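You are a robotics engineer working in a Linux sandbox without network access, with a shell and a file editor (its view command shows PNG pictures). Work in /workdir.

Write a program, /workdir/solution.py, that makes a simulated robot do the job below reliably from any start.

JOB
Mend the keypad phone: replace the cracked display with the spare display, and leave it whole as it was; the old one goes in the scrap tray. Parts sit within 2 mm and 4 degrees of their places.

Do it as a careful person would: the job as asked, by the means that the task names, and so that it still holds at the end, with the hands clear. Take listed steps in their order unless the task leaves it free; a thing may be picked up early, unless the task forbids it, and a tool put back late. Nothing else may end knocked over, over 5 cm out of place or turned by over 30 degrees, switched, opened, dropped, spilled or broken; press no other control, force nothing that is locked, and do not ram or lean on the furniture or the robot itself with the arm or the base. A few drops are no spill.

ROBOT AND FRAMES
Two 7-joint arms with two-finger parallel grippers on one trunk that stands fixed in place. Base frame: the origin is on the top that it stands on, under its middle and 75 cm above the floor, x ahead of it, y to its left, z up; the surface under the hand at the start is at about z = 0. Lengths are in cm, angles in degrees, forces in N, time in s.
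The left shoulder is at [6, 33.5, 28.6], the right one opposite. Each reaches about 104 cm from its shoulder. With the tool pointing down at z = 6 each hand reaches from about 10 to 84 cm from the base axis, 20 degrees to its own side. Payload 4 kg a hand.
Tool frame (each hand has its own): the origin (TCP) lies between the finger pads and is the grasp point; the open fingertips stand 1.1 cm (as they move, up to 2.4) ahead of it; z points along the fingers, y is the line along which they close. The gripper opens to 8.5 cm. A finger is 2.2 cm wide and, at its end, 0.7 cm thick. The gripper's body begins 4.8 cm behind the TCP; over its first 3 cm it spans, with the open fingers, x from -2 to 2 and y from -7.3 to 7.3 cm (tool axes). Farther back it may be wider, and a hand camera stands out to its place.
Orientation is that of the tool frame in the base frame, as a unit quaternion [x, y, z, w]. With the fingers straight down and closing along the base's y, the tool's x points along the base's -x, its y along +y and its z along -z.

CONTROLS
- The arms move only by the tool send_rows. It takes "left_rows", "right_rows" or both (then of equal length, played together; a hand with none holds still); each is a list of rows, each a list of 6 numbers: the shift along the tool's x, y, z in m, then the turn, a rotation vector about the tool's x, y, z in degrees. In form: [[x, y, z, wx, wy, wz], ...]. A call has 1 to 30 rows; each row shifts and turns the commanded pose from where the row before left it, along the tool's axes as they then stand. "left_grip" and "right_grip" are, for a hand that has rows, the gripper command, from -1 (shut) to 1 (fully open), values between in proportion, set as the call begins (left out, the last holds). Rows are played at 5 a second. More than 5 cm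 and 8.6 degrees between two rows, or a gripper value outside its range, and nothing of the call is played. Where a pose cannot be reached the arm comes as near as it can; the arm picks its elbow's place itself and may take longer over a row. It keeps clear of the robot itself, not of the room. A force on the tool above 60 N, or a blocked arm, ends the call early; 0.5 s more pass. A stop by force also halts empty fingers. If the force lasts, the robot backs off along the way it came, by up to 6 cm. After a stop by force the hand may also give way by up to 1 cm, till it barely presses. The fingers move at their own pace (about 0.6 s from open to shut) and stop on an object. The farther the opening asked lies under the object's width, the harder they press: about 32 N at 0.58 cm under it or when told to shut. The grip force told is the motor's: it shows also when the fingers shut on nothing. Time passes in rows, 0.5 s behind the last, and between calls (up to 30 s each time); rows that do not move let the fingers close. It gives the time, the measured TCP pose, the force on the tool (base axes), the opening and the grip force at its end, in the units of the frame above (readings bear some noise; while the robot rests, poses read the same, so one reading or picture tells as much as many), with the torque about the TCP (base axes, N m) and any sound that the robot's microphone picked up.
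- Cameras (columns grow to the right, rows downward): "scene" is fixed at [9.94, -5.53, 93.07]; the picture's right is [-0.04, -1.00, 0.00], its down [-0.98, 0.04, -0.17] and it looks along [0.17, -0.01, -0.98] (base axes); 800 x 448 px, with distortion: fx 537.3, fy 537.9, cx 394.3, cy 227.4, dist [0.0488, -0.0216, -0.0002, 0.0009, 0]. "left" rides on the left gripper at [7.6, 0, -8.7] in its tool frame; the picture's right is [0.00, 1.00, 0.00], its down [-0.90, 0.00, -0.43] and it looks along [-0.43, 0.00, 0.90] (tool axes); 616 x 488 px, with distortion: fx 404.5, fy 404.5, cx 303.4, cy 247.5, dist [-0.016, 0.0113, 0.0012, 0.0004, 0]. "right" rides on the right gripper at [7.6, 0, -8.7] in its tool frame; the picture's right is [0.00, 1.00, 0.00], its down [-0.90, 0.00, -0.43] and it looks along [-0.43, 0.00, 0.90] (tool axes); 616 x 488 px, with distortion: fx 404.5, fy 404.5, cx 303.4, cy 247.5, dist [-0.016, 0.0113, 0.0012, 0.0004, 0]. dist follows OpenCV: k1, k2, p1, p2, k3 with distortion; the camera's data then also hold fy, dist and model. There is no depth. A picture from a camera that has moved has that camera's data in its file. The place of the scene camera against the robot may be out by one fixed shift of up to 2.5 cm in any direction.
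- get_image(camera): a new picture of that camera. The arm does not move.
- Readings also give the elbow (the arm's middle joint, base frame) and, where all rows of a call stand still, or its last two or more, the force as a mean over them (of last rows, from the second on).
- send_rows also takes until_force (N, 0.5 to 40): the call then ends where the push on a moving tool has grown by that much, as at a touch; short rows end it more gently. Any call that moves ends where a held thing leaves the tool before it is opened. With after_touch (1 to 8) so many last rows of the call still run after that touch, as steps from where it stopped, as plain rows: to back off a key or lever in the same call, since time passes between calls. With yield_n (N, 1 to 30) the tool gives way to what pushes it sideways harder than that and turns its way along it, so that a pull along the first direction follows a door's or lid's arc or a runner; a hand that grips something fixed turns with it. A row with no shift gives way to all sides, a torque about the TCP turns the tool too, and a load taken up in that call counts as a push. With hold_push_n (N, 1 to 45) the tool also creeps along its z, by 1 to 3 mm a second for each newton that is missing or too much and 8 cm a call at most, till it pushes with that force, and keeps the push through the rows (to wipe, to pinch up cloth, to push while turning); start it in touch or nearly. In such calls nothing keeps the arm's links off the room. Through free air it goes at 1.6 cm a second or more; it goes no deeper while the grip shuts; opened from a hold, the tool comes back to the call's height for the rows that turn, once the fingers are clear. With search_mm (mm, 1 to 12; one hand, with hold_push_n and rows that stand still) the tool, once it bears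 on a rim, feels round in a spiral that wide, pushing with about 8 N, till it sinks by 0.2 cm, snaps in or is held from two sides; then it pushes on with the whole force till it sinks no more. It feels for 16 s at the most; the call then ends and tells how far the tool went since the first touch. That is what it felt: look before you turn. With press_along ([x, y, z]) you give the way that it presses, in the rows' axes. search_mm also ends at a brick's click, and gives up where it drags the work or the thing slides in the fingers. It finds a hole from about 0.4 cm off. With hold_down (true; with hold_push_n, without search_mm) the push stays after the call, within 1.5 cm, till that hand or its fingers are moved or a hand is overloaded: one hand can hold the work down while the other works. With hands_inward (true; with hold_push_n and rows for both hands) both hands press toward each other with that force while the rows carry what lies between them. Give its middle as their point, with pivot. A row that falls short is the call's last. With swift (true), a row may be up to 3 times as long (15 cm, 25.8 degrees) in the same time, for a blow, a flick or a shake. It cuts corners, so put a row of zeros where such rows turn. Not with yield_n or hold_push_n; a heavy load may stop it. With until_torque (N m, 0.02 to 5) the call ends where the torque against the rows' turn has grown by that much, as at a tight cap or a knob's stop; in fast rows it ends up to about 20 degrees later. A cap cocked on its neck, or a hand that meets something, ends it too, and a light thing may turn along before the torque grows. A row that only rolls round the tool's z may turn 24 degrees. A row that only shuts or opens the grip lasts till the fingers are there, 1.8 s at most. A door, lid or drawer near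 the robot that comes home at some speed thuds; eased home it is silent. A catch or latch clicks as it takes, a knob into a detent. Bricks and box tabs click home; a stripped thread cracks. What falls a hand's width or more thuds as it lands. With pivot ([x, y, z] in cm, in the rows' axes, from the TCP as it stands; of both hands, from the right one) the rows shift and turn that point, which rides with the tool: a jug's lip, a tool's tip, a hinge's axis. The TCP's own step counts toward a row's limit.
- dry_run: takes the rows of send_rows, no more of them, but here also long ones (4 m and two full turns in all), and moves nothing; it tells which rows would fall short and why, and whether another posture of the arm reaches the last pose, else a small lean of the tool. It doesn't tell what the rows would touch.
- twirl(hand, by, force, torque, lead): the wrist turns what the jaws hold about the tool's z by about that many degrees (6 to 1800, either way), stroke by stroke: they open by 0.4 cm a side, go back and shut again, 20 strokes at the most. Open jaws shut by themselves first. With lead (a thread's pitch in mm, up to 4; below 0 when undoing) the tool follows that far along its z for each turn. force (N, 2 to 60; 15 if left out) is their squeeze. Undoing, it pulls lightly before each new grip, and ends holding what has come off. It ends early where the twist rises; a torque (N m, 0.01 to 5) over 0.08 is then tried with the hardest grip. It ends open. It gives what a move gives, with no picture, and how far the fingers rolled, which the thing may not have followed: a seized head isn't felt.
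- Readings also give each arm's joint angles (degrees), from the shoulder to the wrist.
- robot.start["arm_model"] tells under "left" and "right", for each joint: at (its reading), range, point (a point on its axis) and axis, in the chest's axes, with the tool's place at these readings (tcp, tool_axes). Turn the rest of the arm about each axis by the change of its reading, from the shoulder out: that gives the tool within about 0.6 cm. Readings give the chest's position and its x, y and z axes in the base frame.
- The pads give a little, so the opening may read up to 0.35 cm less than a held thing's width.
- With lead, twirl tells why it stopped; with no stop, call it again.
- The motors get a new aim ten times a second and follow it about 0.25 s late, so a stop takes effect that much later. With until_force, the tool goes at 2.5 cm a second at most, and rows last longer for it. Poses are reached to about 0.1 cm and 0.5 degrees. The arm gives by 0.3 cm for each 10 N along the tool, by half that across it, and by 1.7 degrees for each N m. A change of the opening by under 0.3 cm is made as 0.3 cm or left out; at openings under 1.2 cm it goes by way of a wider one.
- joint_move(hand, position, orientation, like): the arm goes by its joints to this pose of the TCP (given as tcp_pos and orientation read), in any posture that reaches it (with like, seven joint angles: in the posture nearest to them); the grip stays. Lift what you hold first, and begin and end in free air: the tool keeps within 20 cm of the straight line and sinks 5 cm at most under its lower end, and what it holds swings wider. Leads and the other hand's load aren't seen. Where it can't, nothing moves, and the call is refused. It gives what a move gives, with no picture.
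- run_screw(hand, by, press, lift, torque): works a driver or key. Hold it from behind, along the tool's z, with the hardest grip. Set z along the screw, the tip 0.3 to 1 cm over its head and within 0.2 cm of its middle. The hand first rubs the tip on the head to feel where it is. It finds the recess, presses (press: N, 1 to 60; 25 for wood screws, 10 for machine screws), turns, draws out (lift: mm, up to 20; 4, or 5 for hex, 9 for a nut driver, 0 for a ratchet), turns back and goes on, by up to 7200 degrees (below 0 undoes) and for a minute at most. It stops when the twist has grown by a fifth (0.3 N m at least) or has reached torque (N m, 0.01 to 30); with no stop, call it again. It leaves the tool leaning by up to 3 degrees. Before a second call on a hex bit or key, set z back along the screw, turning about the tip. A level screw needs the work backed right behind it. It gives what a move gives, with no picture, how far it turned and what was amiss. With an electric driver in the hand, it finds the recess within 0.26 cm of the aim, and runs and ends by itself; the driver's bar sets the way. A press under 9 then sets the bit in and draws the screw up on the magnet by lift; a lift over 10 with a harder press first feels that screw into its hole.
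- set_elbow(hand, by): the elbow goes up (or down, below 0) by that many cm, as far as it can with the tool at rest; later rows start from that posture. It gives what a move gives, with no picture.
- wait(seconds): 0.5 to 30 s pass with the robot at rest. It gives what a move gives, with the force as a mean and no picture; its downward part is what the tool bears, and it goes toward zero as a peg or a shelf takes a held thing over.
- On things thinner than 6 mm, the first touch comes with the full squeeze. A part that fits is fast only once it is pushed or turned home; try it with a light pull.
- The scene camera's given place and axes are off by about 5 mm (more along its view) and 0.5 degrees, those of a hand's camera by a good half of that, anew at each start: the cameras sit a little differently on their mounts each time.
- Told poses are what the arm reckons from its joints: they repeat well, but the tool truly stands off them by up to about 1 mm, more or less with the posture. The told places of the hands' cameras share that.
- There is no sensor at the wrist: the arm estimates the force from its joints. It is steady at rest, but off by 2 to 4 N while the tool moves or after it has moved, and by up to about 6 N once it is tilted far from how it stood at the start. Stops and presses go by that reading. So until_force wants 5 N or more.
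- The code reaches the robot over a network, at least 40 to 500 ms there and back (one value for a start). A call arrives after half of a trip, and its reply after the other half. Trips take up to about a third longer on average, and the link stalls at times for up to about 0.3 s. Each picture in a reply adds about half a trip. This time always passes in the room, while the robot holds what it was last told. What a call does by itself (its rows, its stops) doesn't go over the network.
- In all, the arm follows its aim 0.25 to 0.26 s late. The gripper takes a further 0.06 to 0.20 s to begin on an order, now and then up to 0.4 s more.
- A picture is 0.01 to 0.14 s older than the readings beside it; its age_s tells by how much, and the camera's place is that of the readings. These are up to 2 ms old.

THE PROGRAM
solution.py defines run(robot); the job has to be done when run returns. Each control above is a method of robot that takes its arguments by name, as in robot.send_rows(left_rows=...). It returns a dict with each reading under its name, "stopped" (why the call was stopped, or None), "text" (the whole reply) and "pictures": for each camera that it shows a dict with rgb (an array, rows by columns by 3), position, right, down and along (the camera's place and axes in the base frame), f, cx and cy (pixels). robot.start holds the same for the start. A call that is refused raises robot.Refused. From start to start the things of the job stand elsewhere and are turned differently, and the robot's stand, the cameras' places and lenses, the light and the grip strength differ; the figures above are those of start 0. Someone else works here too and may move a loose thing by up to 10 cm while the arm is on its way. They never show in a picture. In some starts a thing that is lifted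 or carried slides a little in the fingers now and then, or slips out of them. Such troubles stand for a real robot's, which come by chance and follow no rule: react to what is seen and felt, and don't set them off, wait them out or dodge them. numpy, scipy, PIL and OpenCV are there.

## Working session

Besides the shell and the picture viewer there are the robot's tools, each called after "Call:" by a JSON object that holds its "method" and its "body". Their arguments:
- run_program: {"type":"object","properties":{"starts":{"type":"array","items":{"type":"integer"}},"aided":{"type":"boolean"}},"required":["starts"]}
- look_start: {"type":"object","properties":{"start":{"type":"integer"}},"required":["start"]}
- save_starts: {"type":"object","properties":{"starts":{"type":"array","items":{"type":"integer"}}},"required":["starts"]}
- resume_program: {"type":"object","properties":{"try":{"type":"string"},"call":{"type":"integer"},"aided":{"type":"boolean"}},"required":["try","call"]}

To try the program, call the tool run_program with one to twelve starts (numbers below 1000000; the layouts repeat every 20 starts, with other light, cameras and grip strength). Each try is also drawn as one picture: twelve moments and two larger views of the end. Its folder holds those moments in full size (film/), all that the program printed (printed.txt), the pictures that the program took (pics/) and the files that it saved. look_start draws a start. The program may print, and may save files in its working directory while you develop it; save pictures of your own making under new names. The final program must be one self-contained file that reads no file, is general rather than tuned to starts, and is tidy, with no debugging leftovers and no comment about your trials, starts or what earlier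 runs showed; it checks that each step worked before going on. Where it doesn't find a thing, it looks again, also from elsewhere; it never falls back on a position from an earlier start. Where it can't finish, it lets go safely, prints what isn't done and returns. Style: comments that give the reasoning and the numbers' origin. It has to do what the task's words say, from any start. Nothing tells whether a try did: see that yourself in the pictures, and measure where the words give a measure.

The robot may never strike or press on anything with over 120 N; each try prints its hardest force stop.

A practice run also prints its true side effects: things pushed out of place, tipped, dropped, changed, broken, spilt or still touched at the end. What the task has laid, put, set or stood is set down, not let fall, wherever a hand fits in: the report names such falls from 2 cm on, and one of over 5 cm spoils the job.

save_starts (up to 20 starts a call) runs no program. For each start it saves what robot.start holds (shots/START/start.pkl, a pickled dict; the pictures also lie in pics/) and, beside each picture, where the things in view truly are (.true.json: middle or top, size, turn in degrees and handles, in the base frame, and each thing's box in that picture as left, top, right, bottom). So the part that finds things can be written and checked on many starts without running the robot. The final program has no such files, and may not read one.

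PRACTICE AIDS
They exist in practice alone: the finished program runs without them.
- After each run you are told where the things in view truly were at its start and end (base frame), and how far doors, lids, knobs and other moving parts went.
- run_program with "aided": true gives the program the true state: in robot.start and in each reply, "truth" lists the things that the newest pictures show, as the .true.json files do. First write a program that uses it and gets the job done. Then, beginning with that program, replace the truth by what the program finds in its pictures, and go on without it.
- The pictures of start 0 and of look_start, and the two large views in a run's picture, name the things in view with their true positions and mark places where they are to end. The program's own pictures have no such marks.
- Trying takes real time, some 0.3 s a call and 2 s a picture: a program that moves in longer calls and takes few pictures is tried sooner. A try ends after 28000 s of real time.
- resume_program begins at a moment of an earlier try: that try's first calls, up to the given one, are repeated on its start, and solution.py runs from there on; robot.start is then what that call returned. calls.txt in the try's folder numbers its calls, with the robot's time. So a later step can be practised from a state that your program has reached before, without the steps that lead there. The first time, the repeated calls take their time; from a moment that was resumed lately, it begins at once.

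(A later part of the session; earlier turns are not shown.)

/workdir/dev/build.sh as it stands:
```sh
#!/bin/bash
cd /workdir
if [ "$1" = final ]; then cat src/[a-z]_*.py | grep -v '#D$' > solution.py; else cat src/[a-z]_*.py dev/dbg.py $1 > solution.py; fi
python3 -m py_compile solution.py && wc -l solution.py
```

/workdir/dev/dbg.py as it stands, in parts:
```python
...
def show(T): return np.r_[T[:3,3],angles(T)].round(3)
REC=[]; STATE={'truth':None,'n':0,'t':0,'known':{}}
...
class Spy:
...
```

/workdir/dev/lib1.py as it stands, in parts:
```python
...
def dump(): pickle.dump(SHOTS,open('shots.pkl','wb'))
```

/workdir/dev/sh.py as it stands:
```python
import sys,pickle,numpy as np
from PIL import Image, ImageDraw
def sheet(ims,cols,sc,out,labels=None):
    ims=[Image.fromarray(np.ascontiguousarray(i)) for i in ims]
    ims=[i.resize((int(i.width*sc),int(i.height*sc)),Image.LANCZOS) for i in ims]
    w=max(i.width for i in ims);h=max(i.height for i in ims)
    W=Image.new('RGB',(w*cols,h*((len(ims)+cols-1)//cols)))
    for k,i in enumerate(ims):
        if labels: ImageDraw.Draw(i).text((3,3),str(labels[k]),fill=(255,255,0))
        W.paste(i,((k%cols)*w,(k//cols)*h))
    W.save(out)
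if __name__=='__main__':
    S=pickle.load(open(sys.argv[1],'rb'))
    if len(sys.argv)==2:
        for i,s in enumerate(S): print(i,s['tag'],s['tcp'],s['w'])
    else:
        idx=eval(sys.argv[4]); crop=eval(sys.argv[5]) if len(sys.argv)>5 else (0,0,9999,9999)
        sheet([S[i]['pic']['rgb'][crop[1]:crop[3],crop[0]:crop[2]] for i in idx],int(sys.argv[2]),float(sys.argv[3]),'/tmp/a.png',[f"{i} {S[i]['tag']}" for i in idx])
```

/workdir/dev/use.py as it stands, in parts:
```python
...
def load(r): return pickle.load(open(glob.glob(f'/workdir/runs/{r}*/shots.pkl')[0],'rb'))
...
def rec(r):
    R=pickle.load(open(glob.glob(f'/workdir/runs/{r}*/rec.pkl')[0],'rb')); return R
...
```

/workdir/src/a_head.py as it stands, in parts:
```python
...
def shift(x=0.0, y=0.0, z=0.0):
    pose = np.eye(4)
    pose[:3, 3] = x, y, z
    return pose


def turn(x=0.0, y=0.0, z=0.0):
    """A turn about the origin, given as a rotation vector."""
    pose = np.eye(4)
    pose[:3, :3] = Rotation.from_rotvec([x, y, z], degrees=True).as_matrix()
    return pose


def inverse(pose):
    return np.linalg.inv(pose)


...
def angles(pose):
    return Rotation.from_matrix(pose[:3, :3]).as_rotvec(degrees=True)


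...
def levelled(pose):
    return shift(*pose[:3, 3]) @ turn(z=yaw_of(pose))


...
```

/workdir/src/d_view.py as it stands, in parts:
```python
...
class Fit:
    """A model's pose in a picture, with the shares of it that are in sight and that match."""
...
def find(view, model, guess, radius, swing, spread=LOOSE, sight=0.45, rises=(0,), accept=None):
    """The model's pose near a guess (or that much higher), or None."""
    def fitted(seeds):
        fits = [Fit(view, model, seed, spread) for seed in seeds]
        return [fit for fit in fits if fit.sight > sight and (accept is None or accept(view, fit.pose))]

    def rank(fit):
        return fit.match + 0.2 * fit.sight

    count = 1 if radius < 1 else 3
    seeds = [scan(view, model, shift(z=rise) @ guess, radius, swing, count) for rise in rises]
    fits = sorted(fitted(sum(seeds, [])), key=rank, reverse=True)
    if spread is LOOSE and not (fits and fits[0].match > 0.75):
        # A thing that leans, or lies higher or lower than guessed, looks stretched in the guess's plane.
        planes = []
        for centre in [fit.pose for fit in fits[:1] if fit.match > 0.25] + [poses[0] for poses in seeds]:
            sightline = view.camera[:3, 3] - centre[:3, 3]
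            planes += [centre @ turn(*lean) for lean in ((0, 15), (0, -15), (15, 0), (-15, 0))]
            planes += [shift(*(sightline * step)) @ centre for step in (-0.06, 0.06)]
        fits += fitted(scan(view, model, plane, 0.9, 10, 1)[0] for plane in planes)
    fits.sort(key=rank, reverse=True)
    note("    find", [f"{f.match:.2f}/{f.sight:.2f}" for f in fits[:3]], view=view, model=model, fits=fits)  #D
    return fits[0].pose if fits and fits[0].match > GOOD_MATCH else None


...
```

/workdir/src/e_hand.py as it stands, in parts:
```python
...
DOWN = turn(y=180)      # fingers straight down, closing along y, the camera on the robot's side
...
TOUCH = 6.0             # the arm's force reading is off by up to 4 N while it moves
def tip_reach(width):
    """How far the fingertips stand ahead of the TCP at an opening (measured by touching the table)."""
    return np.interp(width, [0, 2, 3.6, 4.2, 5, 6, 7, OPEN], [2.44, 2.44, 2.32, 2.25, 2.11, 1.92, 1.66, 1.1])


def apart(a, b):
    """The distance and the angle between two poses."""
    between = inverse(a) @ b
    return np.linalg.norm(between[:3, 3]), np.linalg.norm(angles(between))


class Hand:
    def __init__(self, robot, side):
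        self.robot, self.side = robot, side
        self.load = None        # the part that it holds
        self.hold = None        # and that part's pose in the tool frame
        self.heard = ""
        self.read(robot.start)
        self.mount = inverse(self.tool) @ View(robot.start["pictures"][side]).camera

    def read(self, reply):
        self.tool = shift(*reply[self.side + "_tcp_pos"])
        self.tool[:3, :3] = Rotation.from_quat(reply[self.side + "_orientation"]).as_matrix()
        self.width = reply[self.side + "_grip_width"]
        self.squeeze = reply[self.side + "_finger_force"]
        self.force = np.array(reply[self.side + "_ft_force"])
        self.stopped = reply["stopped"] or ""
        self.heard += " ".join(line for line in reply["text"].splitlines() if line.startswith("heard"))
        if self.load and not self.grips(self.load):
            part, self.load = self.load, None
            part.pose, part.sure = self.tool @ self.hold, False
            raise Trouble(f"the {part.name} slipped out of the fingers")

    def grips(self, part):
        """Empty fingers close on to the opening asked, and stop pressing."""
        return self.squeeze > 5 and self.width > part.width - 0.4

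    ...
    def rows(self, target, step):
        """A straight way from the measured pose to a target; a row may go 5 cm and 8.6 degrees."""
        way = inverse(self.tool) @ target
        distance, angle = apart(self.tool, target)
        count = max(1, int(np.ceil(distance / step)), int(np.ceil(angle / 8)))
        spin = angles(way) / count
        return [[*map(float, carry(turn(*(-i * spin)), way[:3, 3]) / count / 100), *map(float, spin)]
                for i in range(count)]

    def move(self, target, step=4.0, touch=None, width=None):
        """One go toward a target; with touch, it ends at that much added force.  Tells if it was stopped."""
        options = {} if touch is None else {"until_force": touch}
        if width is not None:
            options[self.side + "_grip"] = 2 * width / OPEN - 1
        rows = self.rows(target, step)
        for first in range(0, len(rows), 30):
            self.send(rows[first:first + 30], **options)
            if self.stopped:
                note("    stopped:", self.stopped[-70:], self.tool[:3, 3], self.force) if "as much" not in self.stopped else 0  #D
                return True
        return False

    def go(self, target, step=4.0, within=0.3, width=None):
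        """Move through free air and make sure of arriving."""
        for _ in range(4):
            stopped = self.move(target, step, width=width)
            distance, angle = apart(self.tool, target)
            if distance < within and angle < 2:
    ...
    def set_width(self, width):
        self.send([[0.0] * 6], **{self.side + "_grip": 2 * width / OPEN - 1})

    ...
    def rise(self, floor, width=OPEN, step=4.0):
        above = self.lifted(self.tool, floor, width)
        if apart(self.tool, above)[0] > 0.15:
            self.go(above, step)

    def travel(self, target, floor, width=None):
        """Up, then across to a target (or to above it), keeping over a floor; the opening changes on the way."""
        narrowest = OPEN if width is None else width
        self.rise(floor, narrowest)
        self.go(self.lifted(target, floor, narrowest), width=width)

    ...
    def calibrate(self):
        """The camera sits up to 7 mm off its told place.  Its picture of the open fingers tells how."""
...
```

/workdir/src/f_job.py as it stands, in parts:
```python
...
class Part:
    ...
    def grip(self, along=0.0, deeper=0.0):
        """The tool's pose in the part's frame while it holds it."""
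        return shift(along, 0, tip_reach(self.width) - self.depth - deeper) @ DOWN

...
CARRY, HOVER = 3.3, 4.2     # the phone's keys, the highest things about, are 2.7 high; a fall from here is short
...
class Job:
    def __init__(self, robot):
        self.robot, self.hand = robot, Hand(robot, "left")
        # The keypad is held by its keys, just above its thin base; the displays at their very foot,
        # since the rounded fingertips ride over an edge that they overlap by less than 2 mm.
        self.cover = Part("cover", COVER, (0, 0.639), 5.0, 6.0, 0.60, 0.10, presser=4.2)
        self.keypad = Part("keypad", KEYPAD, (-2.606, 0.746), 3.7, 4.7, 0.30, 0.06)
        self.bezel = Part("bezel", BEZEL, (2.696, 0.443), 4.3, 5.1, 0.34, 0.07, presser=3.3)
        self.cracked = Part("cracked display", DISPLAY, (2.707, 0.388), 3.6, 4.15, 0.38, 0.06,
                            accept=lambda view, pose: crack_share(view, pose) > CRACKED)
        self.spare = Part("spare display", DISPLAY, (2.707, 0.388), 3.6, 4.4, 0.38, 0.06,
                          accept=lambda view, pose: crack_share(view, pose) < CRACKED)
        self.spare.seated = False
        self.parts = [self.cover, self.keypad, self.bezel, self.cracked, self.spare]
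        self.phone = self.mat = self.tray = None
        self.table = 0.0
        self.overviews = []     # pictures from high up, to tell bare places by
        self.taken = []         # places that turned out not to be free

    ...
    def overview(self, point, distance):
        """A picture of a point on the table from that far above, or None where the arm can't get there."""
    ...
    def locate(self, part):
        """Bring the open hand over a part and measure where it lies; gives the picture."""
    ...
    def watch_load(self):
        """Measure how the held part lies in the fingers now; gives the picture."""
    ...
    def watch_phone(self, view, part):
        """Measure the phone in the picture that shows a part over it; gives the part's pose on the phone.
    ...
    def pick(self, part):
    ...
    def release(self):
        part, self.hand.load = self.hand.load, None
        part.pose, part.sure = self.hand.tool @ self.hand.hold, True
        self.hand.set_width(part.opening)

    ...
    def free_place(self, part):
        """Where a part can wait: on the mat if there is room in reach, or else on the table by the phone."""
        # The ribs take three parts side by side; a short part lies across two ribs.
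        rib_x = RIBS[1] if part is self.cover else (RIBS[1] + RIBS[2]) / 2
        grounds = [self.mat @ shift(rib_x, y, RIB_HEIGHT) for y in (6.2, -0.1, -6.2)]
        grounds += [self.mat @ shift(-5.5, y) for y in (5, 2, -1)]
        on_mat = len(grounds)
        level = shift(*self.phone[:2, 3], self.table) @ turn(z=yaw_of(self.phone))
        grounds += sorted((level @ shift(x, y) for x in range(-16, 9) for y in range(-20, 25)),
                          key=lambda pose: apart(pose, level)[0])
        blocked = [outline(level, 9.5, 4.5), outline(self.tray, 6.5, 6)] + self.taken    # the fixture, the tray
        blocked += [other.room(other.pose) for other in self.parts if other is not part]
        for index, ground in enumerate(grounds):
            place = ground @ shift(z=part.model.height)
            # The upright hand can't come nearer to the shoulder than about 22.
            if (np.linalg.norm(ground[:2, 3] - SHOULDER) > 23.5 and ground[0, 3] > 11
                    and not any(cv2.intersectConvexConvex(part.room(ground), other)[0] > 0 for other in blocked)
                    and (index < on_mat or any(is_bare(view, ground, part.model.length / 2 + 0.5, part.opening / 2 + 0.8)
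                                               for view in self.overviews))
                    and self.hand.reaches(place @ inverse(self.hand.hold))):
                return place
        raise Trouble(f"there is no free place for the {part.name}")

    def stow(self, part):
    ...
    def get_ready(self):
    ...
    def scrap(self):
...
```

```bash
cd /workdir; cat > dev/g3.py <<'E'
exec(open('/workdir/dev/use.py').read())
L=pickle.load(open(glob.glob('runs/018*/servo.pkl')[0],'rb'))
C=np.zeros(3); E=[]
for tag,rows,T,q,t in L:
    d=np.array(rows)[:,:3].sum(0)*100*[-1,1,-1]; C=C+d
    E.append(np.r_[d,T[:3,3]-C,angles(T@inverse(DOWN))])
E=np.array(E); E[:,3:6]-=E[:,3:6].mean(0)
tags=np.array([l[0] for l in L])
for m in('one','three','tail','up','down'):
    k=np.where(tags==m)[0]; mv=E[k,3:6]-E[k-1,3:6]
    print(m,'std e',E[k,3:].std(0),'mean',E[k,3:6].mean(0),'slope e vs d',[round(np.polyfit(E[k,i],E[k,3+i],1)[0],2) for i in range(3)] if m!='down' else '', 'std de',mv.std(0))
for i in list(range(1,22))+list(range(81,96))+list(range(119,151)): print(tags[i],E[i],L[i][3])
E
python3 dev/g3.py
```

```text
one std e [0.027 0.029 0.029 0.    0.    0.   ] mean [ 0.015 -0.003 -0.028] slope e vs d [np.float64(-0.08), np.float64(0.02), np.float64(0.02)] std de [0.037 0.044 0.044]
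three std e [0.039 0.029 0.041 0.018 0.    0.   ] mean [ 0.015  0.002 -0.005] slope e vs d [np.float64(-0.32), np.float64(-0.05), np.float64(-0.14)] std de [0.046 0.038 0.049]
tail std e [0.028 0.026 0.026 0.    0.    0.   ] mean [-0.02  -0.005  0.019] slope e vs d [np.float64(-0.02), np.float64(-0.02), np.float64(-0.08)] std de [0.037 0.031 0.034]
up std e [0.026 0.017 0.029 0.    0.    0.   ] mean [-0.017  0.02   0.019] slope e vs d [np.float64(-0.76), np.float64(0.0), np.float64(0.02)] std de [0.028 0.027 0.041]
down std e [0.017 0.015 0.03  0.    0.    0.   ] mean [-0.005  0.002  0.005] slope e vs d  std de [0.024 0.015 0.046]
one [-0.073  0.173 -0.07   0.028  0.019 -0.033  0.     0.     0.   ] [46.5, 36.7, -17.8, 104.8, 16.2, 41.0, 106.7]
one [-0.158  0.078  0.094 -0.004  0.011 -0.017  0.     0.     0.   ] [46.7, 36.4, -17.9, 105.1, 16.1, 41.0, 106.5]
one [-0.156  0.098 -0.079  0.012 -0.017 -0.058  0.     0.     0.   ] [46.8, 36.4, -17.8, 105.3, 16.2, 40.8, 106.3]
one [-0.117 -0.158  0.035 -0.021 -0.069  0.027  0.     0.     0.   ] [47.1, 36.3, -17.9, 105.2, 16.2, 41.0, 106.0]
one [ 0.031  0.039 -0.003  0.008  0.032 -0.011  0.     0.     0.   ] [46.9, 36.3, -17.9, 105.3, 16.2, 40.9, 106.1]
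one [ 0.047 -0.016 -0.     0.041  0.008  0.02   0.     0.     0.   ] [46.8, 36.4, -17.9, 105.1, 16.2, 41.0, 106.2]
one [ 0.017  0.078 -0.061  0.004 -0.04  -0.05   0.     0.     0.   ] [46.9, 36.5, -17.9, 105.2, 16.2, 40.8, 106.2]
one [ 0.194 -0.018  0.043 -0.04   0.028  0.007  0.     0.     0.   ] [46.6, 36.4, -18.0, 105.1, 16.2, 40.9, 106.4]
one [-0.005  0.005 -0.049  0.035 -0.037 -0.004  0.     0.     0.   ] [46.6, 36.5, -17.9, 105.0, 16.2, 40.9, 106.4]
one [ 0.017  0.094 -0.03  -0.003 -0.011  0.016  0.     0.     0.   ] [46.5, 36.4, -18.0, 105.2, 16.3, 40.8, 106.5]
one [-0.018 -0.014  0.045  0.015 -0.017 -0.018  0.     0.     0.   ] [46.5, 36.4, -18.0, 105.2, 16.3, 40.9, 106.5]
one [-0.002 -0.017  0.01   0.017  0.001 -0.038  0.     0.     0.   ] [46.5, 36.5, -18.0, 105.2, 16.3, 40.9, 106.5]
one [ 0.008 -0.099  0.01  -0.021 -0.01  -0.048  0.     0.     0.   ] [46.6, 36.5, -18.0, 105.1, 16.3, 40.9, 106.4]
one [-0.005 -0.065 -0.076  0.024  0.005 -0.062  0.     0.     0.   ] [46.6, 36.7, -17.9, 104.9, 16.3, 40.9, 106.3]
one [-0.071  0.026  0.065  0.005  0.009 -0.048  0.     0.     0.   ] [46.7, 36.5, -18.0, 105.1, 16.3, 40.9, 106.3]
one [ 0.068  0.119  0.145 -0.013  0.01  -0.033  0.     0.     0.   ] [46.5, 36.3, -18.1, 105.1, 16.2, 41.1, 106.4]
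one [-0.059 -0.001  0.081  0.056 -0.019 -0.074  0.     0.     0.   ] [46.5, 36.3, -18.1, 105.1, 16.2, 41.2, 106.4]
one [-0.003  0.013  0.048  0.079 -0.012 -0.002  0.     0.     0.   ] [46.4, 36.2, -18.2, 105.0, 16.2, 41.3, 106.5]
one [ 0.091  0.016  0.038 -0.022 -0.019 -0.05   0.     0.     0.   ] [46.4, 36.2, -18.1, 105.0, 16.2, 41.3, 106.5]
one [-0.041 -0.09  -0.014  0.019  0.071 -0.036  0.     0.     0.   ] [46.4, 36.2, -18.1, 105.0, 16.2, 41.3, 106.5]
one [-0.082 -0.02   0.054  0.051 -0.009 -0.     0.     0.     0.   ] [46.5, 36.1, -18.2, 104.9, 16.1, 41.5, 106.4]
tail [-0.027  0.037  0.02   0.001 -0.013 -0.007  0.     0.     0.   ] [45.7, 35.8, -19.0, 103.8, 16.2, 43.0, 106.8]
tail [-0.087 -0.162 -0.078 -0.002 -0.021  0.031  0.     0.     0.   ] [46.5, 35.8, -18.1, 103.7, 15.4, 42.9, 107.3]
tail [-0.006 -0.022  0.045  0.004  0.001 -0.024  0.     0.     0.   ] [46.5, 35.8, -18.1, 103.7, 15.4, 42.9, 107.3]
tail [ 0.065  0.075 -0.011 -0.021  0.036  0.007  0.     0.     0.   ] [46.4, 35.7, -18.1, 103.8, 15.5, 42.8, 107.4]
tail [-0.047  0.008 -0.016  0.016  0.028  0.013  0.     0.     0.   ] [46.4, 35.7, -18.1, 103.8, 15.5, 42.8, 107.4]
tail [-0.035  0.092  0.016 -0.07  -0.015  0.027  0.     0.     0.   ] [46.4, 35.7, -18.1, 104.0, 15.5, 42.8, 107.3]
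tail [ 0.076 -0.02   0.062 -0.026 -0.034  0.045  0.     0.     0.   ] [46.3, 35.6, -18.1, 103.8, 15.4, 43.0, 107.4]
tail [-0.002 -0.004 -0.02  -0.024 -0.031  0.064  0.     0.     0.   ] [46.3, 35.6, -18.1, 103.8, 15.4, 43.0, 107.4]
tail [-0.     0.016 -0.047 -0.024 -0.047  0.002  0.     0.     0.   ] [46.3, 35.7, -18.1, 103.8, 15.5, 42.8, 107.3]
tail [-0.081 -0.036  0.046 -0.043  0.029  0.056  0.     0.     0.   ] [46.4, 35.6, -18.1, 103.9, 15.4, 42.9, 107.3]
tail [ 0.005 -0.002  0.019 -0.048  0.031  0.037  0.     0.     0.   ] [46.4, 35.6, -18.1, 103.9, 15.4, 42.9, 107.3]
tail [ 0.015  0.013  0.001 -0.063  0.018  0.036  0.     0.     0.   ] [46.4, 35.6, -18.1, 103.9, 15.4, 42.9, 107.3]
tail [ 0.027 -0.039  0.016 -0.01   0.007 -0.     0.     0.     0.   ] [46.3, 35.7, -18.2, 103.8, 15.5, 43.0, 107.4]
tail [ 0.037 -0.033  0.007 -0.047  0.039  0.003  0.     0.     0.   ] [46.3, 35.6, -18.2, 103.8, 15.5, 43.0, 107.4]
tail [ 0.067  0.12  -0.145  0.006 -0.011  0.048  0.     0.     0.   ] [46.1, 35.8, -18.1, 103.8, 15.5, 42.8, 107.5]
tail [ 0.035 -0.01   0.034 -0.049 -0.02   0.003  0.     0.     0.   ] [46.0, 36.3, -18.3, 102.9, 15.7, 43.3, 107.5]
tail [-0.03  -0.025 -0.031 -0.019  0.004  0.034  0.     0.     0.   ] [46.0, 36.3, -18.3, 102.9, 15.7, 43.3, 107.5]
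still [ 0.     0.     0.    -0.019  0.004  0.034  0.     0.     0.   ] [46.0, 36.3, -18.3, 102.9, 15.7, 43.3, 107.5]
still [ 0.     0.     0.    -0.019  0.004  0.034  0.     0.     0.   ] [46.0, 36.3, -18.3, 102.9, 15.7, 43.3, 107.5]
still [ 0.     0.     0.    -0.019  0.004  0.034  0.     0.     0.   ] [46.0, 36.3, -18.3, 102.9, 15.7, 43.3, 107.5]
still [ 0.     0.     0.    -0.019  0.004  0.034  0.     0.     0.   ] [46.0, 36.3, -18.3, 102.9, 15.7, 43.3, 107.5]
still [ 0.     0.     0.    -0.019  0.004  0.034  0.     0.     0.   ] [46.0, 36.3, -18.3, 102.9, 15.7, 43.3, 107.5]
still [ 0.     0.     0.    -0.019  0.004  0.034  0.     0.     0.   ] [46.0, 36.3, -18.3, 102.9, 15.7, 43.3, 107.5]
up [-0.006 -0.007  0.4   -0.023  0.041 -0.006  0.     0.     0.   ] [45.9, 35.9, -18.4, 102.8, 15.6, 43.8, 107.6]
down [-0.     0.    -0.4   -0.003 -0.009  0.054  0.     0.     0.   ] [46.0, 36.3, -18.3, 102.9, 15.8, 43.3, 107.5]
up [-0.003 -0.01   0.4   -0.03   0.012  0.054  0.     0.     0.   ] [45.9, 35.9, -18.5, 102.7, 15.6, 43.9, 107.6]
down [-0.     0.    -0.4   -0.03   0.012  0.004  0.     0.     0.   ] [46.0, 36.4, -18.4, 102.9, 15.8, 43.2, 107.4]
up [-0.031  0.016  0.4    0.021  0.006  0.024  0.     0.     0.   ] [45.8, 35.9, -18.6, 102.7, 15.7, 43.9, 107.5]
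down [-0.     0.    -0.4    0.011 -0.014 -0.016  0.     0.     0.   ] [46.0, 36.4, -18.4, 102.9, 15.9, 43.2, 107.3]
up [ 0.017  0.05   0.4   -0.007  0.036  0.024  0.     0.     0.   ] [45.7, 35.9, -18.7, 102.9, 15.8, 43.8, 107.5]
down [-0.     0.    -0.4    0.013  0.006  0.014  0.     0.     0.   ] [45.8, 36.3, -18.5, 103.0, 16.0, 43.2, 107.3]
up [ 0.031  0.014  0.4   -0.027  0.011  0.054  0.     0.     0.   ] [45.6, 35.9, -18.8, 102.9, 15.8, 43.8, 107.4]
down [-0.     0.    -0.4   -0.017  0.001 -0.026  0.     0.     0.   ] [45.8, 36.4, -18.6, 103.0, 16.0, 43.2, 107.3]
up [-0.021  0.074  0.4    0.024  0.037  0.024  0.     0.     0.   ] [45.5, 35.8, -18.8, 103.0, 15.9, 43.8, 107.5]
down [-0.     0.    -0.4    0.014 -0.003 -0.066  0.     0.     0.   ] [45.6, 36.4, -18.7, 103.1, 16.1, 43.1, 107.3]
up [ 0.025  0.087  0.4   -0.001 -0.01   0.004  0.     0.     0.   ] [45.4, 35.8, -18.9, 103.0, 16.0, 43.7, 107.4]
down [-0.     0.    -0.4    0.009 -0.02   0.024  0.     0.     0.   ] [45.5, 36.3, -18.8, 103.2, 16.1, 43.2, 107.3]
up [-0.009 -0.01   0.4   -0.003  0.02   0.054  0.     0.     0.   ] [45.4, 35.8, -19.0, 103.1, 16.0, 43.7, 107.4]
down [-0.     0.    -0.4   -0.033 -0.01   0.004  0.     0.     0.   ] [45.5, 36.3, -18.8, 103.2, 16.2, 43.1, 107.2]
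up [ 0.034  0.029  0.4   -0.066  0.051  0.024  0.     0.     0.   ] [45.3, 35.8, -19.1, 103.2, 16.1, 43.7, 107.3]
down [-0.     0.    -0.4    0.004  0.041  0.034  0.     0.     0.   ] [45.3, 36.2, -18.9, 103.3, 16.3, 43.2, 107.2]
up [-0.002 -0.055  0.4   -0.004  0.006 -0.016  0.     0.     0.   ] [45.9, 35.8, -18.1, 103.1, 15.3, 43.5, 108.0]
down [-0.     0.    -0.4    0.006  0.006  0.014  0.     0.     0.   ] [46.0, 36.2, -18.0, 103.2, 15.5, 43.1, 107.9]
up [ 0.056 -0.028  0.4   -0.04   0.024  0.034  0.     0.     0.   ] [45.8, 35.8, -18.2, 103.0, 15.4, 43.7, 108.0]
down [-0.     0.    -0.4   -0.03   0.014  0.024  0.     0.     0.   ] [45.9, 36.2, -18.1, 103.1, 15.6, 43.1, 107.8]
up [ 0.034  0.055  0.4   -0.044  0.009 -0.046  0.     0.     0.   ] [45.7, 35.8, -18.3, 103.0, 15.4, 43.6, 108.0]
down [-0.     0.    -0.4   -0.004 -0.001 -0.006  0.     0.     0.   ] [45.8, 36.2, -18.1, 103.2, 15.6, 43.1, 107.9]/workdir/dev/g3.py:11: RankWarning: Polyfit may be poorly conditioned
  print(m,'std e',E[k,3:].std(0),'mean',E[k,3:6].mean(0),'slope e vs d',[round(np.polyfit(E[k,i],E[k,3+i],1)[0],2) for i in range(3)] if m!='down' else '', 'std de',mv.std(0))
```

```bash
cd /workdir; cat > dev/g4.py <<'E'
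exec(open('/workdir/dev/use.py').read())
L=pickle.load(open(glob.glob('runs/018*/servo.pkl')[0],'rb'))
C=L[0][2][:3,3].copy()
for tag,rows,T,q,t in L[:30]+L[41:50]:
    d=np.array(rows)[:,:3].sum(0)*100*[-1,1,-1]; C=C+d
    print(tag,d,C,T[:3,3])
R=rec('017')
for k in list(range(40,48))+list(range(71,81)): print(k,R[k]['tool'][:3,3],angles(R[k]['tool']@inverse(DOWN)))
E
python3 dev/g4.py
```

```text
still [0 0 0] [28.94 -5.07  8.07] [28.94 -5.07  8.07]
one [-0.073  0.173 -0.07 ] [28.867 -4.897  8.   ] [28.91 -4.82  7.92]
one [-0.158  0.078  0.094] [28.709 -4.819  8.094] [28.72 -4.75  8.03]
one [-0.156  0.098 -0.079] [28.553 -4.721  8.016] [28.58 -4.68  7.91]
one [-0.117 -0.158  0.035] [28.436 -4.879  8.051] [28.43 -4.89  8.03]
one [ 0.031  0.039 -0.003] [28.467 -4.841  8.048] [28.49 -4.75  7.99]
one [ 0.047 -0.016 -0.   ] [28.515 -4.856  8.047] [28.57 -4.79  8.02]
one [ 0.017  0.078 -0.061] [28.531 -4.778  7.987] [28.55 -4.76  7.89]
one [ 0.194 -0.018  0.043] [28.726 -4.796  8.03 ] [28.7  -4.71  7.99]
one [-0.005  0.005 -0.049] [28.721 -4.791  7.981] [28.77 -4.77  7.93]
one [ 0.017  0.094 -0.03 ] [28.738 -4.697  7.951] [28.75 -4.65  7.92]
one [-0.018 -0.014  0.045] [28.72  -4.711  7.996] [28.75 -4.67  7.93]
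one [-0.002 -0.017  0.01 ] [28.719 -4.729  8.005] [28.75 -4.67  7.92]
one [ 0.008 -0.099  0.01 ] [28.726 -4.828  8.016] [28.72 -4.78  7.92]
one [-0.005 -0.065 -0.076] [28.722 -4.893  7.94 ] [28.76 -4.83  7.83]
one [-0.071  0.026  0.065] [28.65  -4.867  8.005] [28.67 -4.8   7.91]
one [0.068 0.119 0.145] [28.718 -4.748  8.151] [28.72 -4.68  8.07]
one [-0.059 -0.001  0.081] [28.659 -4.749  8.231] [28.73 -4.71  8.11]
one [-0.003  0.013  0.048] [28.657 -4.736  8.279] [28.75 -4.69  8.23]
one [0.091 0.016 0.038] [28.748 -4.719  8.318] [28.74 -4.68  8.22]
one [-0.041 -0.09  -0.014] [28.706 -4.809  8.304] [28.74 -4.68  8.22]
one [-0.082 -0.02   0.054] [28.624 -4.829  8.358] [28.69 -4.78  8.31]
one [-0.026  0.09   0.035] [28.599 -4.739  8.393] [28.63 -4.67  8.31]
one [ 0.048 -0.004  0.014] [28.647 -4.742  8.407] [28.64 -4.68  8.32]
one [-0.002 -0.016  0.012] [28.645 -4.759  8.419] [28.63 -4.68  8.31]
one [-0.014  0.011  0.01 ] [28.631 -4.748  8.429] [28.63 -4.68  8.31]
one [-0.02   0.022 -0.04 ] [28.61  -4.726  8.388] [28.63 -4.68  8.31]
one [-0.068 -0.025  0.069] [28.542 -4.752  8.457] [28.61 -4.75  8.37]
one [ 0.05  -0.003 -0.001] [28.592 -4.755  8.456] [28.62 -4.68  8.41]
one [0.178 0.042 0.081] [28.77  -4.713  8.538] [28.81 -4.66  8.43]
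three [0.12  0.16  0.006] [28.89  -4.553  8.544] [29.16 -4.24  8.73]
three [-0.073 -0.06   0.033] [28.817 -4.613  8.576] [29.16 -4.25  8.73]
three [-0.017  0.011  0.046] [28.8   -4.602  8.622] [29.03 -4.31  8.8 ]
three [ 0.02  -0.035  0.03 ] [28.82  -4.637  8.652] [29.03 -4.3   8.79]
three [0.019 0.08  0.057] [28.839 -4.558  8.709] [29.16 -4.23  8.92]
three [ 0.046 -0.    -0.019] [28.885 -4.558  8.69 ] [29.15 -4.23  8.91]
three [ 0.033 -0.089 -0.033] [28.918 -4.646  8.657] [29.19 -4.31  8.78]
three [-0.063  0.189 -0.02 ] [28.855 -4.458  8.637] [29.14 -4.18  8.83]
three [ 0.049 -0.01   0.006] [28.904 -4.468  8.643] [29.16 -4.08  8.82]
40 [31.6  -5.22  5.8 ] [ 1.833  0.115 -0.229]
41 [31.65 -5.06  4.95] [ 1.948  0.573 -0.344]
42 [31.62 -5.07  4.56] [ 1.719  0.    -0.344]
43 [31.55 -5.06  4.56] [ 1.833  0.458 -0.344]
44 [31.68 -5.1   4.44] [ 1.833  0.458 -0.344]
45 [31.59 -5.07  4.6 ] [ 2.177 -0.115 -0.802]
46 [31.61 -5.05  4.48] [ 1.833  0.458 -0.344]
47 [31.63 -5.07  4.44] [ 1.833  0.458 -0.344]
71 [26.24 -5.01  5.97] [-0.458  0.344 -0.458]
72 [26.26 -5.    5.55] [-0.688 -0.115  0.115]
73 [26.31 -4.98  4.95] [-0.458  0.344 -0.458]
74 [26.3  -4.93  5.05] [-0.573 -0.115  0.115]
75 [26.27 -5.1   5.09] [-0.458  0.458 -0.458]
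76 [26.25 -4.9   4.94] [-0.688 -0.115  0.115]
77 [26.22 -5.05  5.08] [-0.458  0.344 -0.458]
78 [26.33 -4.99  5.02] [-0.573 -0.115  0.115]
79 [26.21 -4.98  5.04] [-1.031  0.458 -0.   ]
80 [26.28 -4.98  4.76] [-0.802  0.344  0.115]
```

```bash
cd /workdir; cat > dev/g5.py <<'E'
exec(open('/workdir/dev/use.py').read())
L=pickle.load(open(glob.glob('runs/018*/servo.pkl')[0],'rb'))
P=np.array([l[2][:3,3] for l in L]); P=P[np.r_[True,np.linalg.norm(np.diff(P,axis=0),axis=1)>0]]
best=[]
for per in np.arange(.06,.16,.002):
    best.append((abs(np.exp(2j*np.pi*P[:,2]/per).mean()),per))
print('z',sorted(best)[-3:])
best=[]
for a in range(0,180):
  for per in np.arange(.06,.16,.002):
    u=P[:,0]*np.cos(np.radians(a))+P[:,1]*np.sin(np.radians(a)); best.append((round(abs(np.exp(2j*np.pi*u/per).mean()),2),a,round(per,3)))
print('xy',sorted(best)[-12:])
for i in range(3): print(np.bincount(np.round(P[:,i]*100).astype(int)%10,minlength=10))
Q=np.array([l[3] for l in L])
for j in range(7): print(j,np.bincount(np.round(Q[:,j]*10).astype(int)%5))
E
python3 dev/g5.py
```

```text
z [(np.float64(0.23992633292081314), np.float64(0.13000000000000006)), (np.float64(0.25820034757638005), np.float64(0.13400000000000006)), (np.float64(0.26303964942343966), np.float64(0.13200000000000006))]
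xy [(np.float64(0.37), 174, np.float64(0.118)), (np.float64(0.38), 173, np.float64(0.122)), (np.float64(0.39), 171, np.float64(0.12)), (np.float64(0.39), 172, np.float64(0.124)), (np.float64(0.4), 171, np.float64(0.124)), (np.float64(0.4), 173, np.float64(0.116)), (np.float64(0.41), 171, np.float64(0.122)), (np.float64(0.41), 172, np.float64(0.118)), (np.float64(0.41), 173, np.float64(0.12)), (np.float64(0.42), 172, np.float64(0.122)), (np.float64(0.42), 173, np.float64(0.118)), (np.float64(0.43), 172, np.float64(0.12))]
[14 11  8 10 11 16 15 20  9  9]
[15 18 22 12 10 12  7 10  3 14]
[14 17 19 16  5  8  7 15 11 11]
0 [40 27 24 29 31]
1 [36 19 26 39 31]
2 [16 36 34 27 38]
3 [21 36 35 30 29]
4 [43 41 43 13 11]
5 [37 19 17 43 35]
6 [36 15 22 38 40]
```

```bash
cd /workdir; cat > dev/ed.py <<'E'
def sub(f,a,b,n=1):
    f={'a':'src/a_head.py','b':'src/b_models.py','c':'src/c_things.py','d':'src/d_view.py','e':'src/e_hand.py','f':'src/f_job.py'}.get(f,f)
    s=open(f).read(); assert a in s,(f,a); open(f,'w').write(s.replace(a,b,n))
def between(f,a,b,new):
    f={'a':'src/a_head.py','b':'src/b_models.py','c':'src/c_things.py','d':'src/d_view.py','e':'src/e_hand.py','f':'src/f_job.py'}.get(f,f)
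    s=open(f).read(); i=s.index(a); j=s.index(b,i) if b else len(s); open(f,'w').write(s[:i]+new+s[j:])
E
python3 - <<'E'
exec(open('/workdir/dev/ed.py').read())
sub('e','''        self.read(robot.start)
''','''        self.read(robot.start)
        self.aim = self.tool    # the commanded pose, from which the next rows go on
''')
sub('e','''        self.stopped = reply["stopped"] or ""
''','''        self.stopped = reply["stopped"] or ""
        if self.stopped:
            self.aim = self.tool
''')
sub('e','''"""A straight way from the measured pose to a target; a row may go 5 cm and 8.6 degrees."""
        way = inverse(self.tool) @ target
        distance, angle = apart(self.tool, target)''','''"""A straight way to a target; a row may go 5 cm and 8.6 degrees."""
        way = inverse(self.aim) @ target
        distance, angle = apart(self.aim, target)''')
sub('e','''        rows = self.rows(target, step)
        for first''','''        rows, self.aim = self.rows(target, step), target
        for first''')
sub('e','''                return True
        return False
''','''                return True
        # The arm ends up to 0.6 mm and 0.25 degrees off its aim, differently each time; correcting
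        # all of that would only make it hunt.  Where it ends far off, the aim has been set back to it.
        distance, angle = apart(target, self.tool)
        way, share = inverse(target) @ self.tool, 1.0 if distance > 0.2 or angle > 1 else 0.3
        self.aim = target @ shift(*(share * way[:3, 3])) @ turn(*(share * angles(way)))
        return False
''')
between('d','    def fitted(seeds):','    def rank','''    def fitted(seeds, **options):
        fits = [Fit(view, model, seed, spread, **options) for seed in seeds]
        return [fit for fit in fits if fit.sight > sight and (accept is None or accept(view, fit.pose))]

''')
sub('d','''    fits = sorted(fitted(sum(seeds, [])), key=rank, reverse=True)
''','''    fits = fitted(sum(seeds, []))
    if radius < 3:      # where the guess is good, a short reach keeps the fit off the neighbours' edges
        fits += fitted([guess, seeds[0][0]], reaches=(3, 2, 2))
    fits.sort(key=rank, reverse=True)
''')
sub('f','for y in (6.2, -0.1, -6.2)]','for y in (5.2, -6.6, -0.9)]')
E
cat > dev/resume.py <<'E'

def resumed(robot):
    robot.start['pictures']=dict(robot.start.get('pictures') or {},**robot.get_image(camera='left')['pictures'])
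    robot=Spy(robot); job=Job(robot); h=job.hand
    job.overview((28,0),32); h.calibrate()
    return job,h
def finish():
    for r in REC: r['free']=np.packbits(r['free'])
    pickle.dump(REC,open('rec.pkl','wb'))
E
cat > dev/x2.py <<'E'

_note=note
def note(*a,**k):
    if 'fits' in k:
        import io,contextlib
        with contextlib.redirect_stdout(io.StringIO()): _note(*a,**k)
    elif a and a[0] in('  hold','  located','  on phone'): pass
    else: _note(*a,**k)
def run(robot):
    job,h=resumed(robot); part=job.cracked
    part.pose=shift(31.5,-5,2.35); part.sure=True; job.phone=part.pose@inverse(part.seat); job.keypad.seated=job.bezel.seated=False
    for opening,depth in ((4.15,1),(4.15,.38),(4.6,1),(4.6,.45),(4.15,.45),(4.15,.3),(4.15,1),(4.15,.52)):
      try:
        part.opening=opening; v=job.locate(part); rel=job.watch_phone(v,part); pose=levelled(part.pose)
        part.depth=depth; g=pose@part.grip()
        h.go(shift(z=depth+.4)@g,step=1); t=h.move(g,step=.12,touch=TOUCH)
        tip=lambda: -(inverse(pose)@h.tool@shift(z=tip_reach(h.width)))[2,3]
        print('open',opening,'depth',depth,'seat',show(inverse(part.seat)@rel),'touched',t,'tip depth %.3f'%tip(),h.force,h.width)
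        h.set_width(2.85); print('   closed tip %.3f'%tip(),h.force,h.width,h.squeeze)
        if not h.grips(part): h.set_width(opening); continue
        h.load,h.hold=part,inverse(h.tool)@part.pose
        def hold(): job.watch_load(); return show(inverse(shift(z=tip_reach(3.6))@DOWN@h.hold)*1)
        print('   tips on part',hold())
        z=h.tool.copy(); h.move(shift(z=1)@h.aim,step=.25); print('   lifted',hold())
        t=h.move(shift(z=-.4)@z,step=.1,touch=TOUCH); print('   down',t,show(inverse(z)@h.tool),hold())
        job.release()
      except Trouble as e: print('  ',e); part.sure=True; part.pose=levelled(job.phone)@part.seat
    finish()
E
cat dev/resume.py dev/x2.py > /tmp/x.py; dev/build.sh /tmp/x.py
```

```text
1096 solution.py
```

Call:
{"method": "resume_program", "body": {"try": "017_start1", "call": 116, "aided": true}}

```text
start 1: the program ran to its end; ended at 245 s after 99 calls; force stops 0; side effects: none; picture: runs/019_start1/film.png
truly, at the start (base frame, cm): spare display middle [21.8, 12.2, 1.3], turned -85.0 degrees; keypad middle [26.2, -5.0, 2.3], turned -90.0 degrees; display bezel middle [31.3, -5.0, 2.2], turned -90.0 degrees; phone cover middle [28.8, -5.0, 2.2], turned -90.0 degrees; cracked display middle [31.5, -5.0, 2.2], turned -90.0 degrees; scrap top [25.2, -22.2, 0.4], turned -66.0 degrees; leaflet middle [55.9, -4.3, 13.3], turned -85.0 degrees; parts mat middle [26.9, 17.1, 0.6], turned -85.0 degrees; keypad phone middle [28.8, -5.0, 1.5], turned -90.0 degrees; scrap tray middle [25.2, -22.2, 1.1], turned -66.0 degrees
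truly, at the end (base frame, cm): spare display middle [21.8, 12.2, 1.3], turned -85.0 degrees; keypad middle [31.4, 17.4, 1.4], turned -85.0 degrees; display bezel middle [31.6, 11.3, 1.0], turned -85.0 degrees; phone cover middle [29.6, 23.6, 1.1], turned -85.0 degrees; cracked display middle [31.5, -5.1, 2.2], turned -90.0 degrees; scrap top [25.2, -22.2, 0.4], turned -66.0 degrees; keypad phone middle [28.8, -5.0, 1.5], turned -90.0 degrees; scrap tray middle [25.2, -22.2, 1.1], turned -66.0 degrees; parts mat middle [26.9, 17.1, 0.6], turned -85.0 degrees; leaflet middle [55.9, -4.3, 13.3], turned -85.0 degrees
1.5  0.4  0.9] 4.2
   closed tip 0.325 [-1.6  0.4  1. ] 3.6 33.1
   tips on part [ 0.052 -0.003 -0.37   0.045  0.004  0.135]
   lifted [ 0.039 -0.002 -0.296  0.169 -0.085  0.136]
   down True [ 0.05   0.009 -0.06  -0.     0.    -0.   ] [ 0.04  -0.003 -0.297  0.165 -0.048  0.16 ]
open 4.6 depth 1 seat [-0.043  0.005  0.049 -0.055 -0.124 -0.711] touched True tip depth 0.626 [-2.  -0.4  1.9] 4.68
   closed tip 0.370 [-0.9  0.1  7.4] 3.6 32.8
   tips on part [ 0.063  0.    -0.428  0.586 -0.025 -0.496]
   lifted [ 0.054  0.002 -0.431  0.519 -0.117 -0.21 ]
   down True [ 0.041  0.039 -0.04  -0.227  0.231 -0.   ] [ 0.052  0.001 -0.429  0.552 -0.045 -0.143]
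open 4.6 depth 0.45 seat [-0.036 -0.001  0.043 -0.152 -0.208 -0.113] touched False tip depth 0.329 [-1.8 -1.3 -0.8] 4.6
   closed tip 0.349 [-1.6 -0.2  0.3] 3.6 32.9
   tips on part [ 0.01  -0.002 -0.411  0.087  0.053  0.223]
   lifted [ 0.013 -0.002 -0.412  0.085  0.113  0.225]
   down True [-0.07  0.02  0.    0.    0.   -0.  ] [ 0.009 -0.002 -0.413  0.032  0.231  0.212]
open 4.15 depth 0.45 seat [-0.034 -0.011  0.053 -0.123 -0.15   0.014] touched False tip depth 0.394 [-2.1 -1.1  0.4] 4.2
   closed tip 0.384 [-2.4 -1.5  3. ] 3.6 32.9
   tips on part [ 0.    -0.002 -0.403 -0.011 -0.07   0.026]
   lifted [ 0.003 -0.002 -0.405  0.02  -0.054  0.052]
   down True [-0.    -0.03  -0.05   0.     0.115 -0.   ] [ 0.003 -0.002 -0.406  0.018 -0.07   0.05 ]
open 4.15 depth 0.3 seat [-0.036 -0.024  0.046 -0.184 -0.263 -0.198] touched False tip depth 0.226 [-2.1 -1.1 -0.6] 4.2
   closed tip 0.296 [-1.7 -1.1 -0.4] 3.6 33.5
   tips on part [ 0.02  -0.001 -0.344  0.225  0.161  0.146]
   lifted [ 0.013 -0.002 -0.286  0.358  0.508  0.169]
   the cracked display slipped out of the fingers
open 4.15 depth 1 seat [-0.051 -0.019  0.061  0.096 -0.058  0.33 ] touched True tip depth 0.520 [-2.1 -1.4  1.2] 4.08
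   closed tip 0.396 [-1.3 -1.   4.5] 3.6 32.5
   tips on part [ 0.039 -0.001 -0.422  0.118 -0.002  0.15 ]
   lifted [ 0.044 -0.001 -0.428  0.118 -0.006  0.121]
   down True [ 0.04   0.04  -0.03  -0.114  0.115  0.115] [ 0.044 -0.001 -0.428  0.085 -0.021  0.131]
open 4.15 depth 0.52 seat [-0.021 -0.019  0.05  -0.184 -0.213 -0.042] touched False tip depth 0.461 [-3.  -1.8 -0.5] 4.2
   closed tip 0.351 [-2.2 -0.6  2.7] 3.6 33.3
   tips on part [ 0.058 -0.001 -0.405  0.293  0.003  0.209]
   lifted [ 0.061 -0.001 -0.408  0.295  0.031  0.22 ]
   down True [0.04  0.03  0.01  0.    0.115 0.   ] [ 0.06  -0.001 -0.408  0.288 -0.005  0.209]
```

```bash
cd /workdir; head -12 runs/019_start1/printed.txt
```

```text
  calibrate [ 0.314 -0.327 -0.525 -0.001 -0.003  0.007] 0.76
open 4.15 depth 1 seat [-0.06   0.007  0.053  0.147 -0.123 -0.274] touched True tip depth 0.526 [-3.7 -1.6  2.3] 4.12
   closed tip 0.367 [-3.5  0.2  2.5] 3.6 33.4
   tips on part [ 0.049 -0.001 -0.406  0.276  0.249  0.289]
   lifted [ 0.048 -0.001 -0.405  0.255  0.233  0.284]
   down True [ 0.021  0.09  -0.01  -0.114  0.115 -0.   ] [ 0.053 -0.001 -0.413  0.152 -0.177  0.262]
open 4.15 depth 0.38 seat [-0.048 -0.002  0.04  -0.063 -0.203 -0.548] touched False tip depth 0.275 [-1.5  0.4  0.9] 4.2
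   closed tip 0.325 [-1.6  0.4  1. ] 3.6 33.1
   tips on part [ 0.052 -0.003 -0.37   0.045  0.004  0.135]
   lifted [ 0.039 -0.002 -0.296  0.169 -0.085  0.136]
   down True [ 0.05   0.009 -0.06  -0.     0.    -0.   ] [ 0.04  -0.003 -0.297  0.165 -0.048  0.16 ]
open 4.6 depth 1 seat [-0.043  0.005  0.049 -0.055 -0.124 -0.711] touched True tip depth 0.626 [-2.  -0.4  1.9] 4.68
```

```bash
cd /workdir; python3 - <<'E'
exec(open('/workdir/dev/ed.py').read())
sub('f','3.6, 4.15, 0.38, 0.06,','3.6, 4.15, 0.52, 0.06,')
sub('f','3.6, 4.4, 0.38, 0.06,','3.6, 4.4, 0.46, 0.06,')
sub('f','4.3, 5.1, 0.34, 0.07','4.3, 5.1, 0.42, 0.07')
E
cat > dev/x3.py <<'E'

_note=note
def note(*a,**k):
    if 'fits' in k:
        import io,contextlib
        with contextlib.redirect_stdout(io.StringIO()): _note(*a,**k)
    elif a and a[0] in('  hold','  on phone'): pass
    else: _note(*a,**k)
def run(robot):
    job=Job(Spy(robot)); h=job.hand; job.get_ready()
    for part in job.parts[:4]:
      todo=[(0,0),(.06,0),(-.06,0),(.11,0),(-.11,0),(.17,0),(-.17,0),(0,.07),(0,-.07),(0,.13),(0,-.13),(0,0)]
      fails=0
      print('=====',part.name)
      if part.seated:
          v=job.locate(part); part.seated=False
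          if part is not job.cover: print('initial',show(inverse(part.seat)@job.watch_phone(v,part)))
      while fails<5:
        try:
          job.pick(part)
          h.travel(job.phone@part.seat@inverse(h.hold),job.table+CARRY)
          job.watch_phone(job.watch_load(),part); print('hold',show(part.grip()@h.hold))
          while todo:
            dx,dy=todo.pop(0)
            g=job.phone@part.seat@shift(dx,dy)
            h.move(g@shift(z=.6)@inverse(h.hold),step=.4)
            t=h.move(g@shift(z=-.6)@inverse(h.hold),step=.1,touch=TOUCH)
            byread=show(inverse(job.phone@part.seat)@h.tool@h.hold)[:3]; old=job.phone
            print((dx,dy),t,'read',byread,'seen',show(inverse(part.seat)@job.watch_phone(job.watch_load(),part)),'phone moved',show(inverse(old)@job.phone)[[0,1,5]],h.force)
            h.move(shift(z=.6)@h.aim,step=.3)
          h.rise(job.table+CARRY)
          if part is not job.cracked: job.stow(part)
          else: job.scrap()
          break
        except Trouble as e: print('  ',e); fails+=1
    finish()
E
cat dev/resume.py dev/x3.py > /tmp/x.py; dev/build.sh /tmp/x.py
```

```text
1104 solution.py
```

Call:
{"method": "run_program", "body": {"starts": [5], "aided": true}}

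```text
start 5: the program ran to its end; ended at 454 s after 314 calls; force stops 0; side effects: none; picture: runs/020_start5/film.png
truly, at the start (base frame, cm): spare display middle [20.8, 6.7, 1.3], turned -73.0 degrees; keypad middle [26.2, -5.0, 2.3], turned -90.0 degrees; display bezel middle [31.3, -5.0, 2.2], turned -90.0 degrees; phone cover middle [28.8, -5.0, 2.2], turned -90.0 degrees; cracked display middle [31.5, -5.0, 2.2], turned -90.0 degrees; scrap top [36.4, -19.7, 0.4], turned -91.0 degrees; scrap tray middle [36.4, -19.7, 1.1], turned -91.0 degrees; leaflet middle [55.9, -7.6, 13.3], turned -88.0 degrees; keypad phone middle [28.8, -5.0, 1.5], turned -90.0 degrees; parts mat middle [24.8, 12.6, 0.6], turned -73.0 degrees
truly, at the end (base frame, cm): spare display middle [20.8, 6.7, 1.3], turned -73.0 degrees; keypad middle [31.1, 7.6, 1.4], turned -73.0 degrees; display bezel middle [29.1, 13.0, 1.2], turned -73.0 degrees; phone cover middle [26.2, 18.6, 1.4], turned -72.0 degrees; cracked display middle [36.5, -19.7, 0.6], turned -90.0 degrees; scrap top [36.4, -19.7, 0.4], turned -91.0 degrees; scrap tray middle [36.4, -19.7, 1.1], turned -91.0 degrees; keypad phone middle [28.8, -5.0, 1.5], turned -90.0 degrees; leaflet middle [55.9, -7.6, 13.3], turned -88.0 degrees; parts mat middle [24.8, 12.6, 0.6], turned -73.0 degrees
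6 -0.2  2.4]
  lowered True [-0.015 -0.018  0.11  -0.043 -0.032 -0.171] [0.7 0.7 1.1]
  located bezel [29.378 13.125  1.365  0.075 -0.079 17.571] TRUE [29.1, 13.0, 1.2] 17 t0
===== cracked display
  located cracked display [31.454 -5.023  2.306  0.265  0.276 -0.208] TRUE [31.4, -5.0, 2.2] 0 t0
initial [-0.067 -0.022  0.023  0.178  0.26  -0.184]
  located cracked display [31.443 -5.015  2.37   0.206  0.06  -0.413] TRUE [31.4, -5.0, 2.2] 0 t0
  at grip [-0.036  0.015 -0.     0.001  0.229  0.045] False [-0.3  0.1  1.8]
  gripped 3.6 32.5 [0.3 0.7 3.9]
hold [-0.031 -0.004 -0.164 -0.239 -0.212  0.277]
(0, 0) True read [-0.032 -0.024  0.063] seen [-0.036 -0.026  0.085  0.074 -0.273  0.127] phone moved [ 0.005  0.005 -0.049] [-0.1 -1.1  2.6]
(0.06, 0) True read [ 0.104 -0.038  0.146] seen [ 0.083 -0.021  0.157  0.035 -0.077  0.126] phone moved [ 0.019 -0.017 -0.006] [-0.4  0.2  1.6]
(-0.06, 0) True read [-0.077  0.009  0.117] seen [-0.077  0.014  0.109  0.095 -0.078 -0.297] phone moved [ 0.    -0.004 -0.032] [-1.1  0.2  1.9]
(0.11, 0) True read [0.133 0.004 0.129] seen [ 0.148 -0.004  0.152  0.053 -0.04   0.203] phone moved [-0.015  0.009 -0.035] [-0.9 -0.2  1.4]
(-0.11, 0) True read [-0.092 -0.023  0.112] seen [-0.088 -0.012  0.109 -0.025 -0.127  0.102] phone moved [-0.005 -0.015  0.084] [-0.8  0.   1.6]
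(0.17, 0) True read [ 0.132 -0.002  0.169] seen [ 0.122 -0.015  0.152 -0.013 -0.133  0.078] phone moved [0.012 0.011 0.018] [-0.4 -0.4  1.4]
(-0.17, 0) True read [-0.188 -0.02   0.122] seen [-0.165 -0.011  0.139  0.279  0.84  -0.491] phone moved [-0.023 -0.008 -0.045] [ 0.8 -0.7  0.4]
(0, 0.07) True read [0.069 0.126 0.198] seen [ 0.015  0.137  0.164 -0.045  0.055 -0.   ] phone moved [ 0.053 -0.015  0.093] [-0.4 -0.8  1.7]
(0, -0.07) True read [-0.031 -0.073  0.094] seen [-0.008 -0.061  0.118 -0.059 -0.032 -0.005] phone moved [-0.024 -0.006 -0.13 ] [-0.5  0.2  1.5]
(0, 0.13) True read [-0.008  0.069  0.128] seen [-0.02   0.029  0.108 -0.037 -0.023  0.1  ] phone moved [0.012 0.039 0.02 ] [-0.6 -0.6  2.4]
(0, -0.13) True read [ 0.009 -0.091  0.128] seen [ 0.012 -0.119  0.152 -0.019  0.034  0.059] phone moved [-0.003  0.032 -0.063] [-0.1 -1.   1.2]
(0, 0) True read [-0.058 -0.009  0.102] seen [-0.027  0.026  0.103 -0.061 -0.04   0.039] phone moved [-0.031 -0.036 -0.   ] [-1.1 -0.1  1.5]
  lowered True [ 0.068 -0.041 -0.005 -0.006  0.005  0.14 ] [ 0.2 -1.   1.9]
  located cracked display [ 36.572 -19.612   0.777   0.114   0.132   0.137] TRUE [36.5, -19.7, 0.6] 0 t0
```

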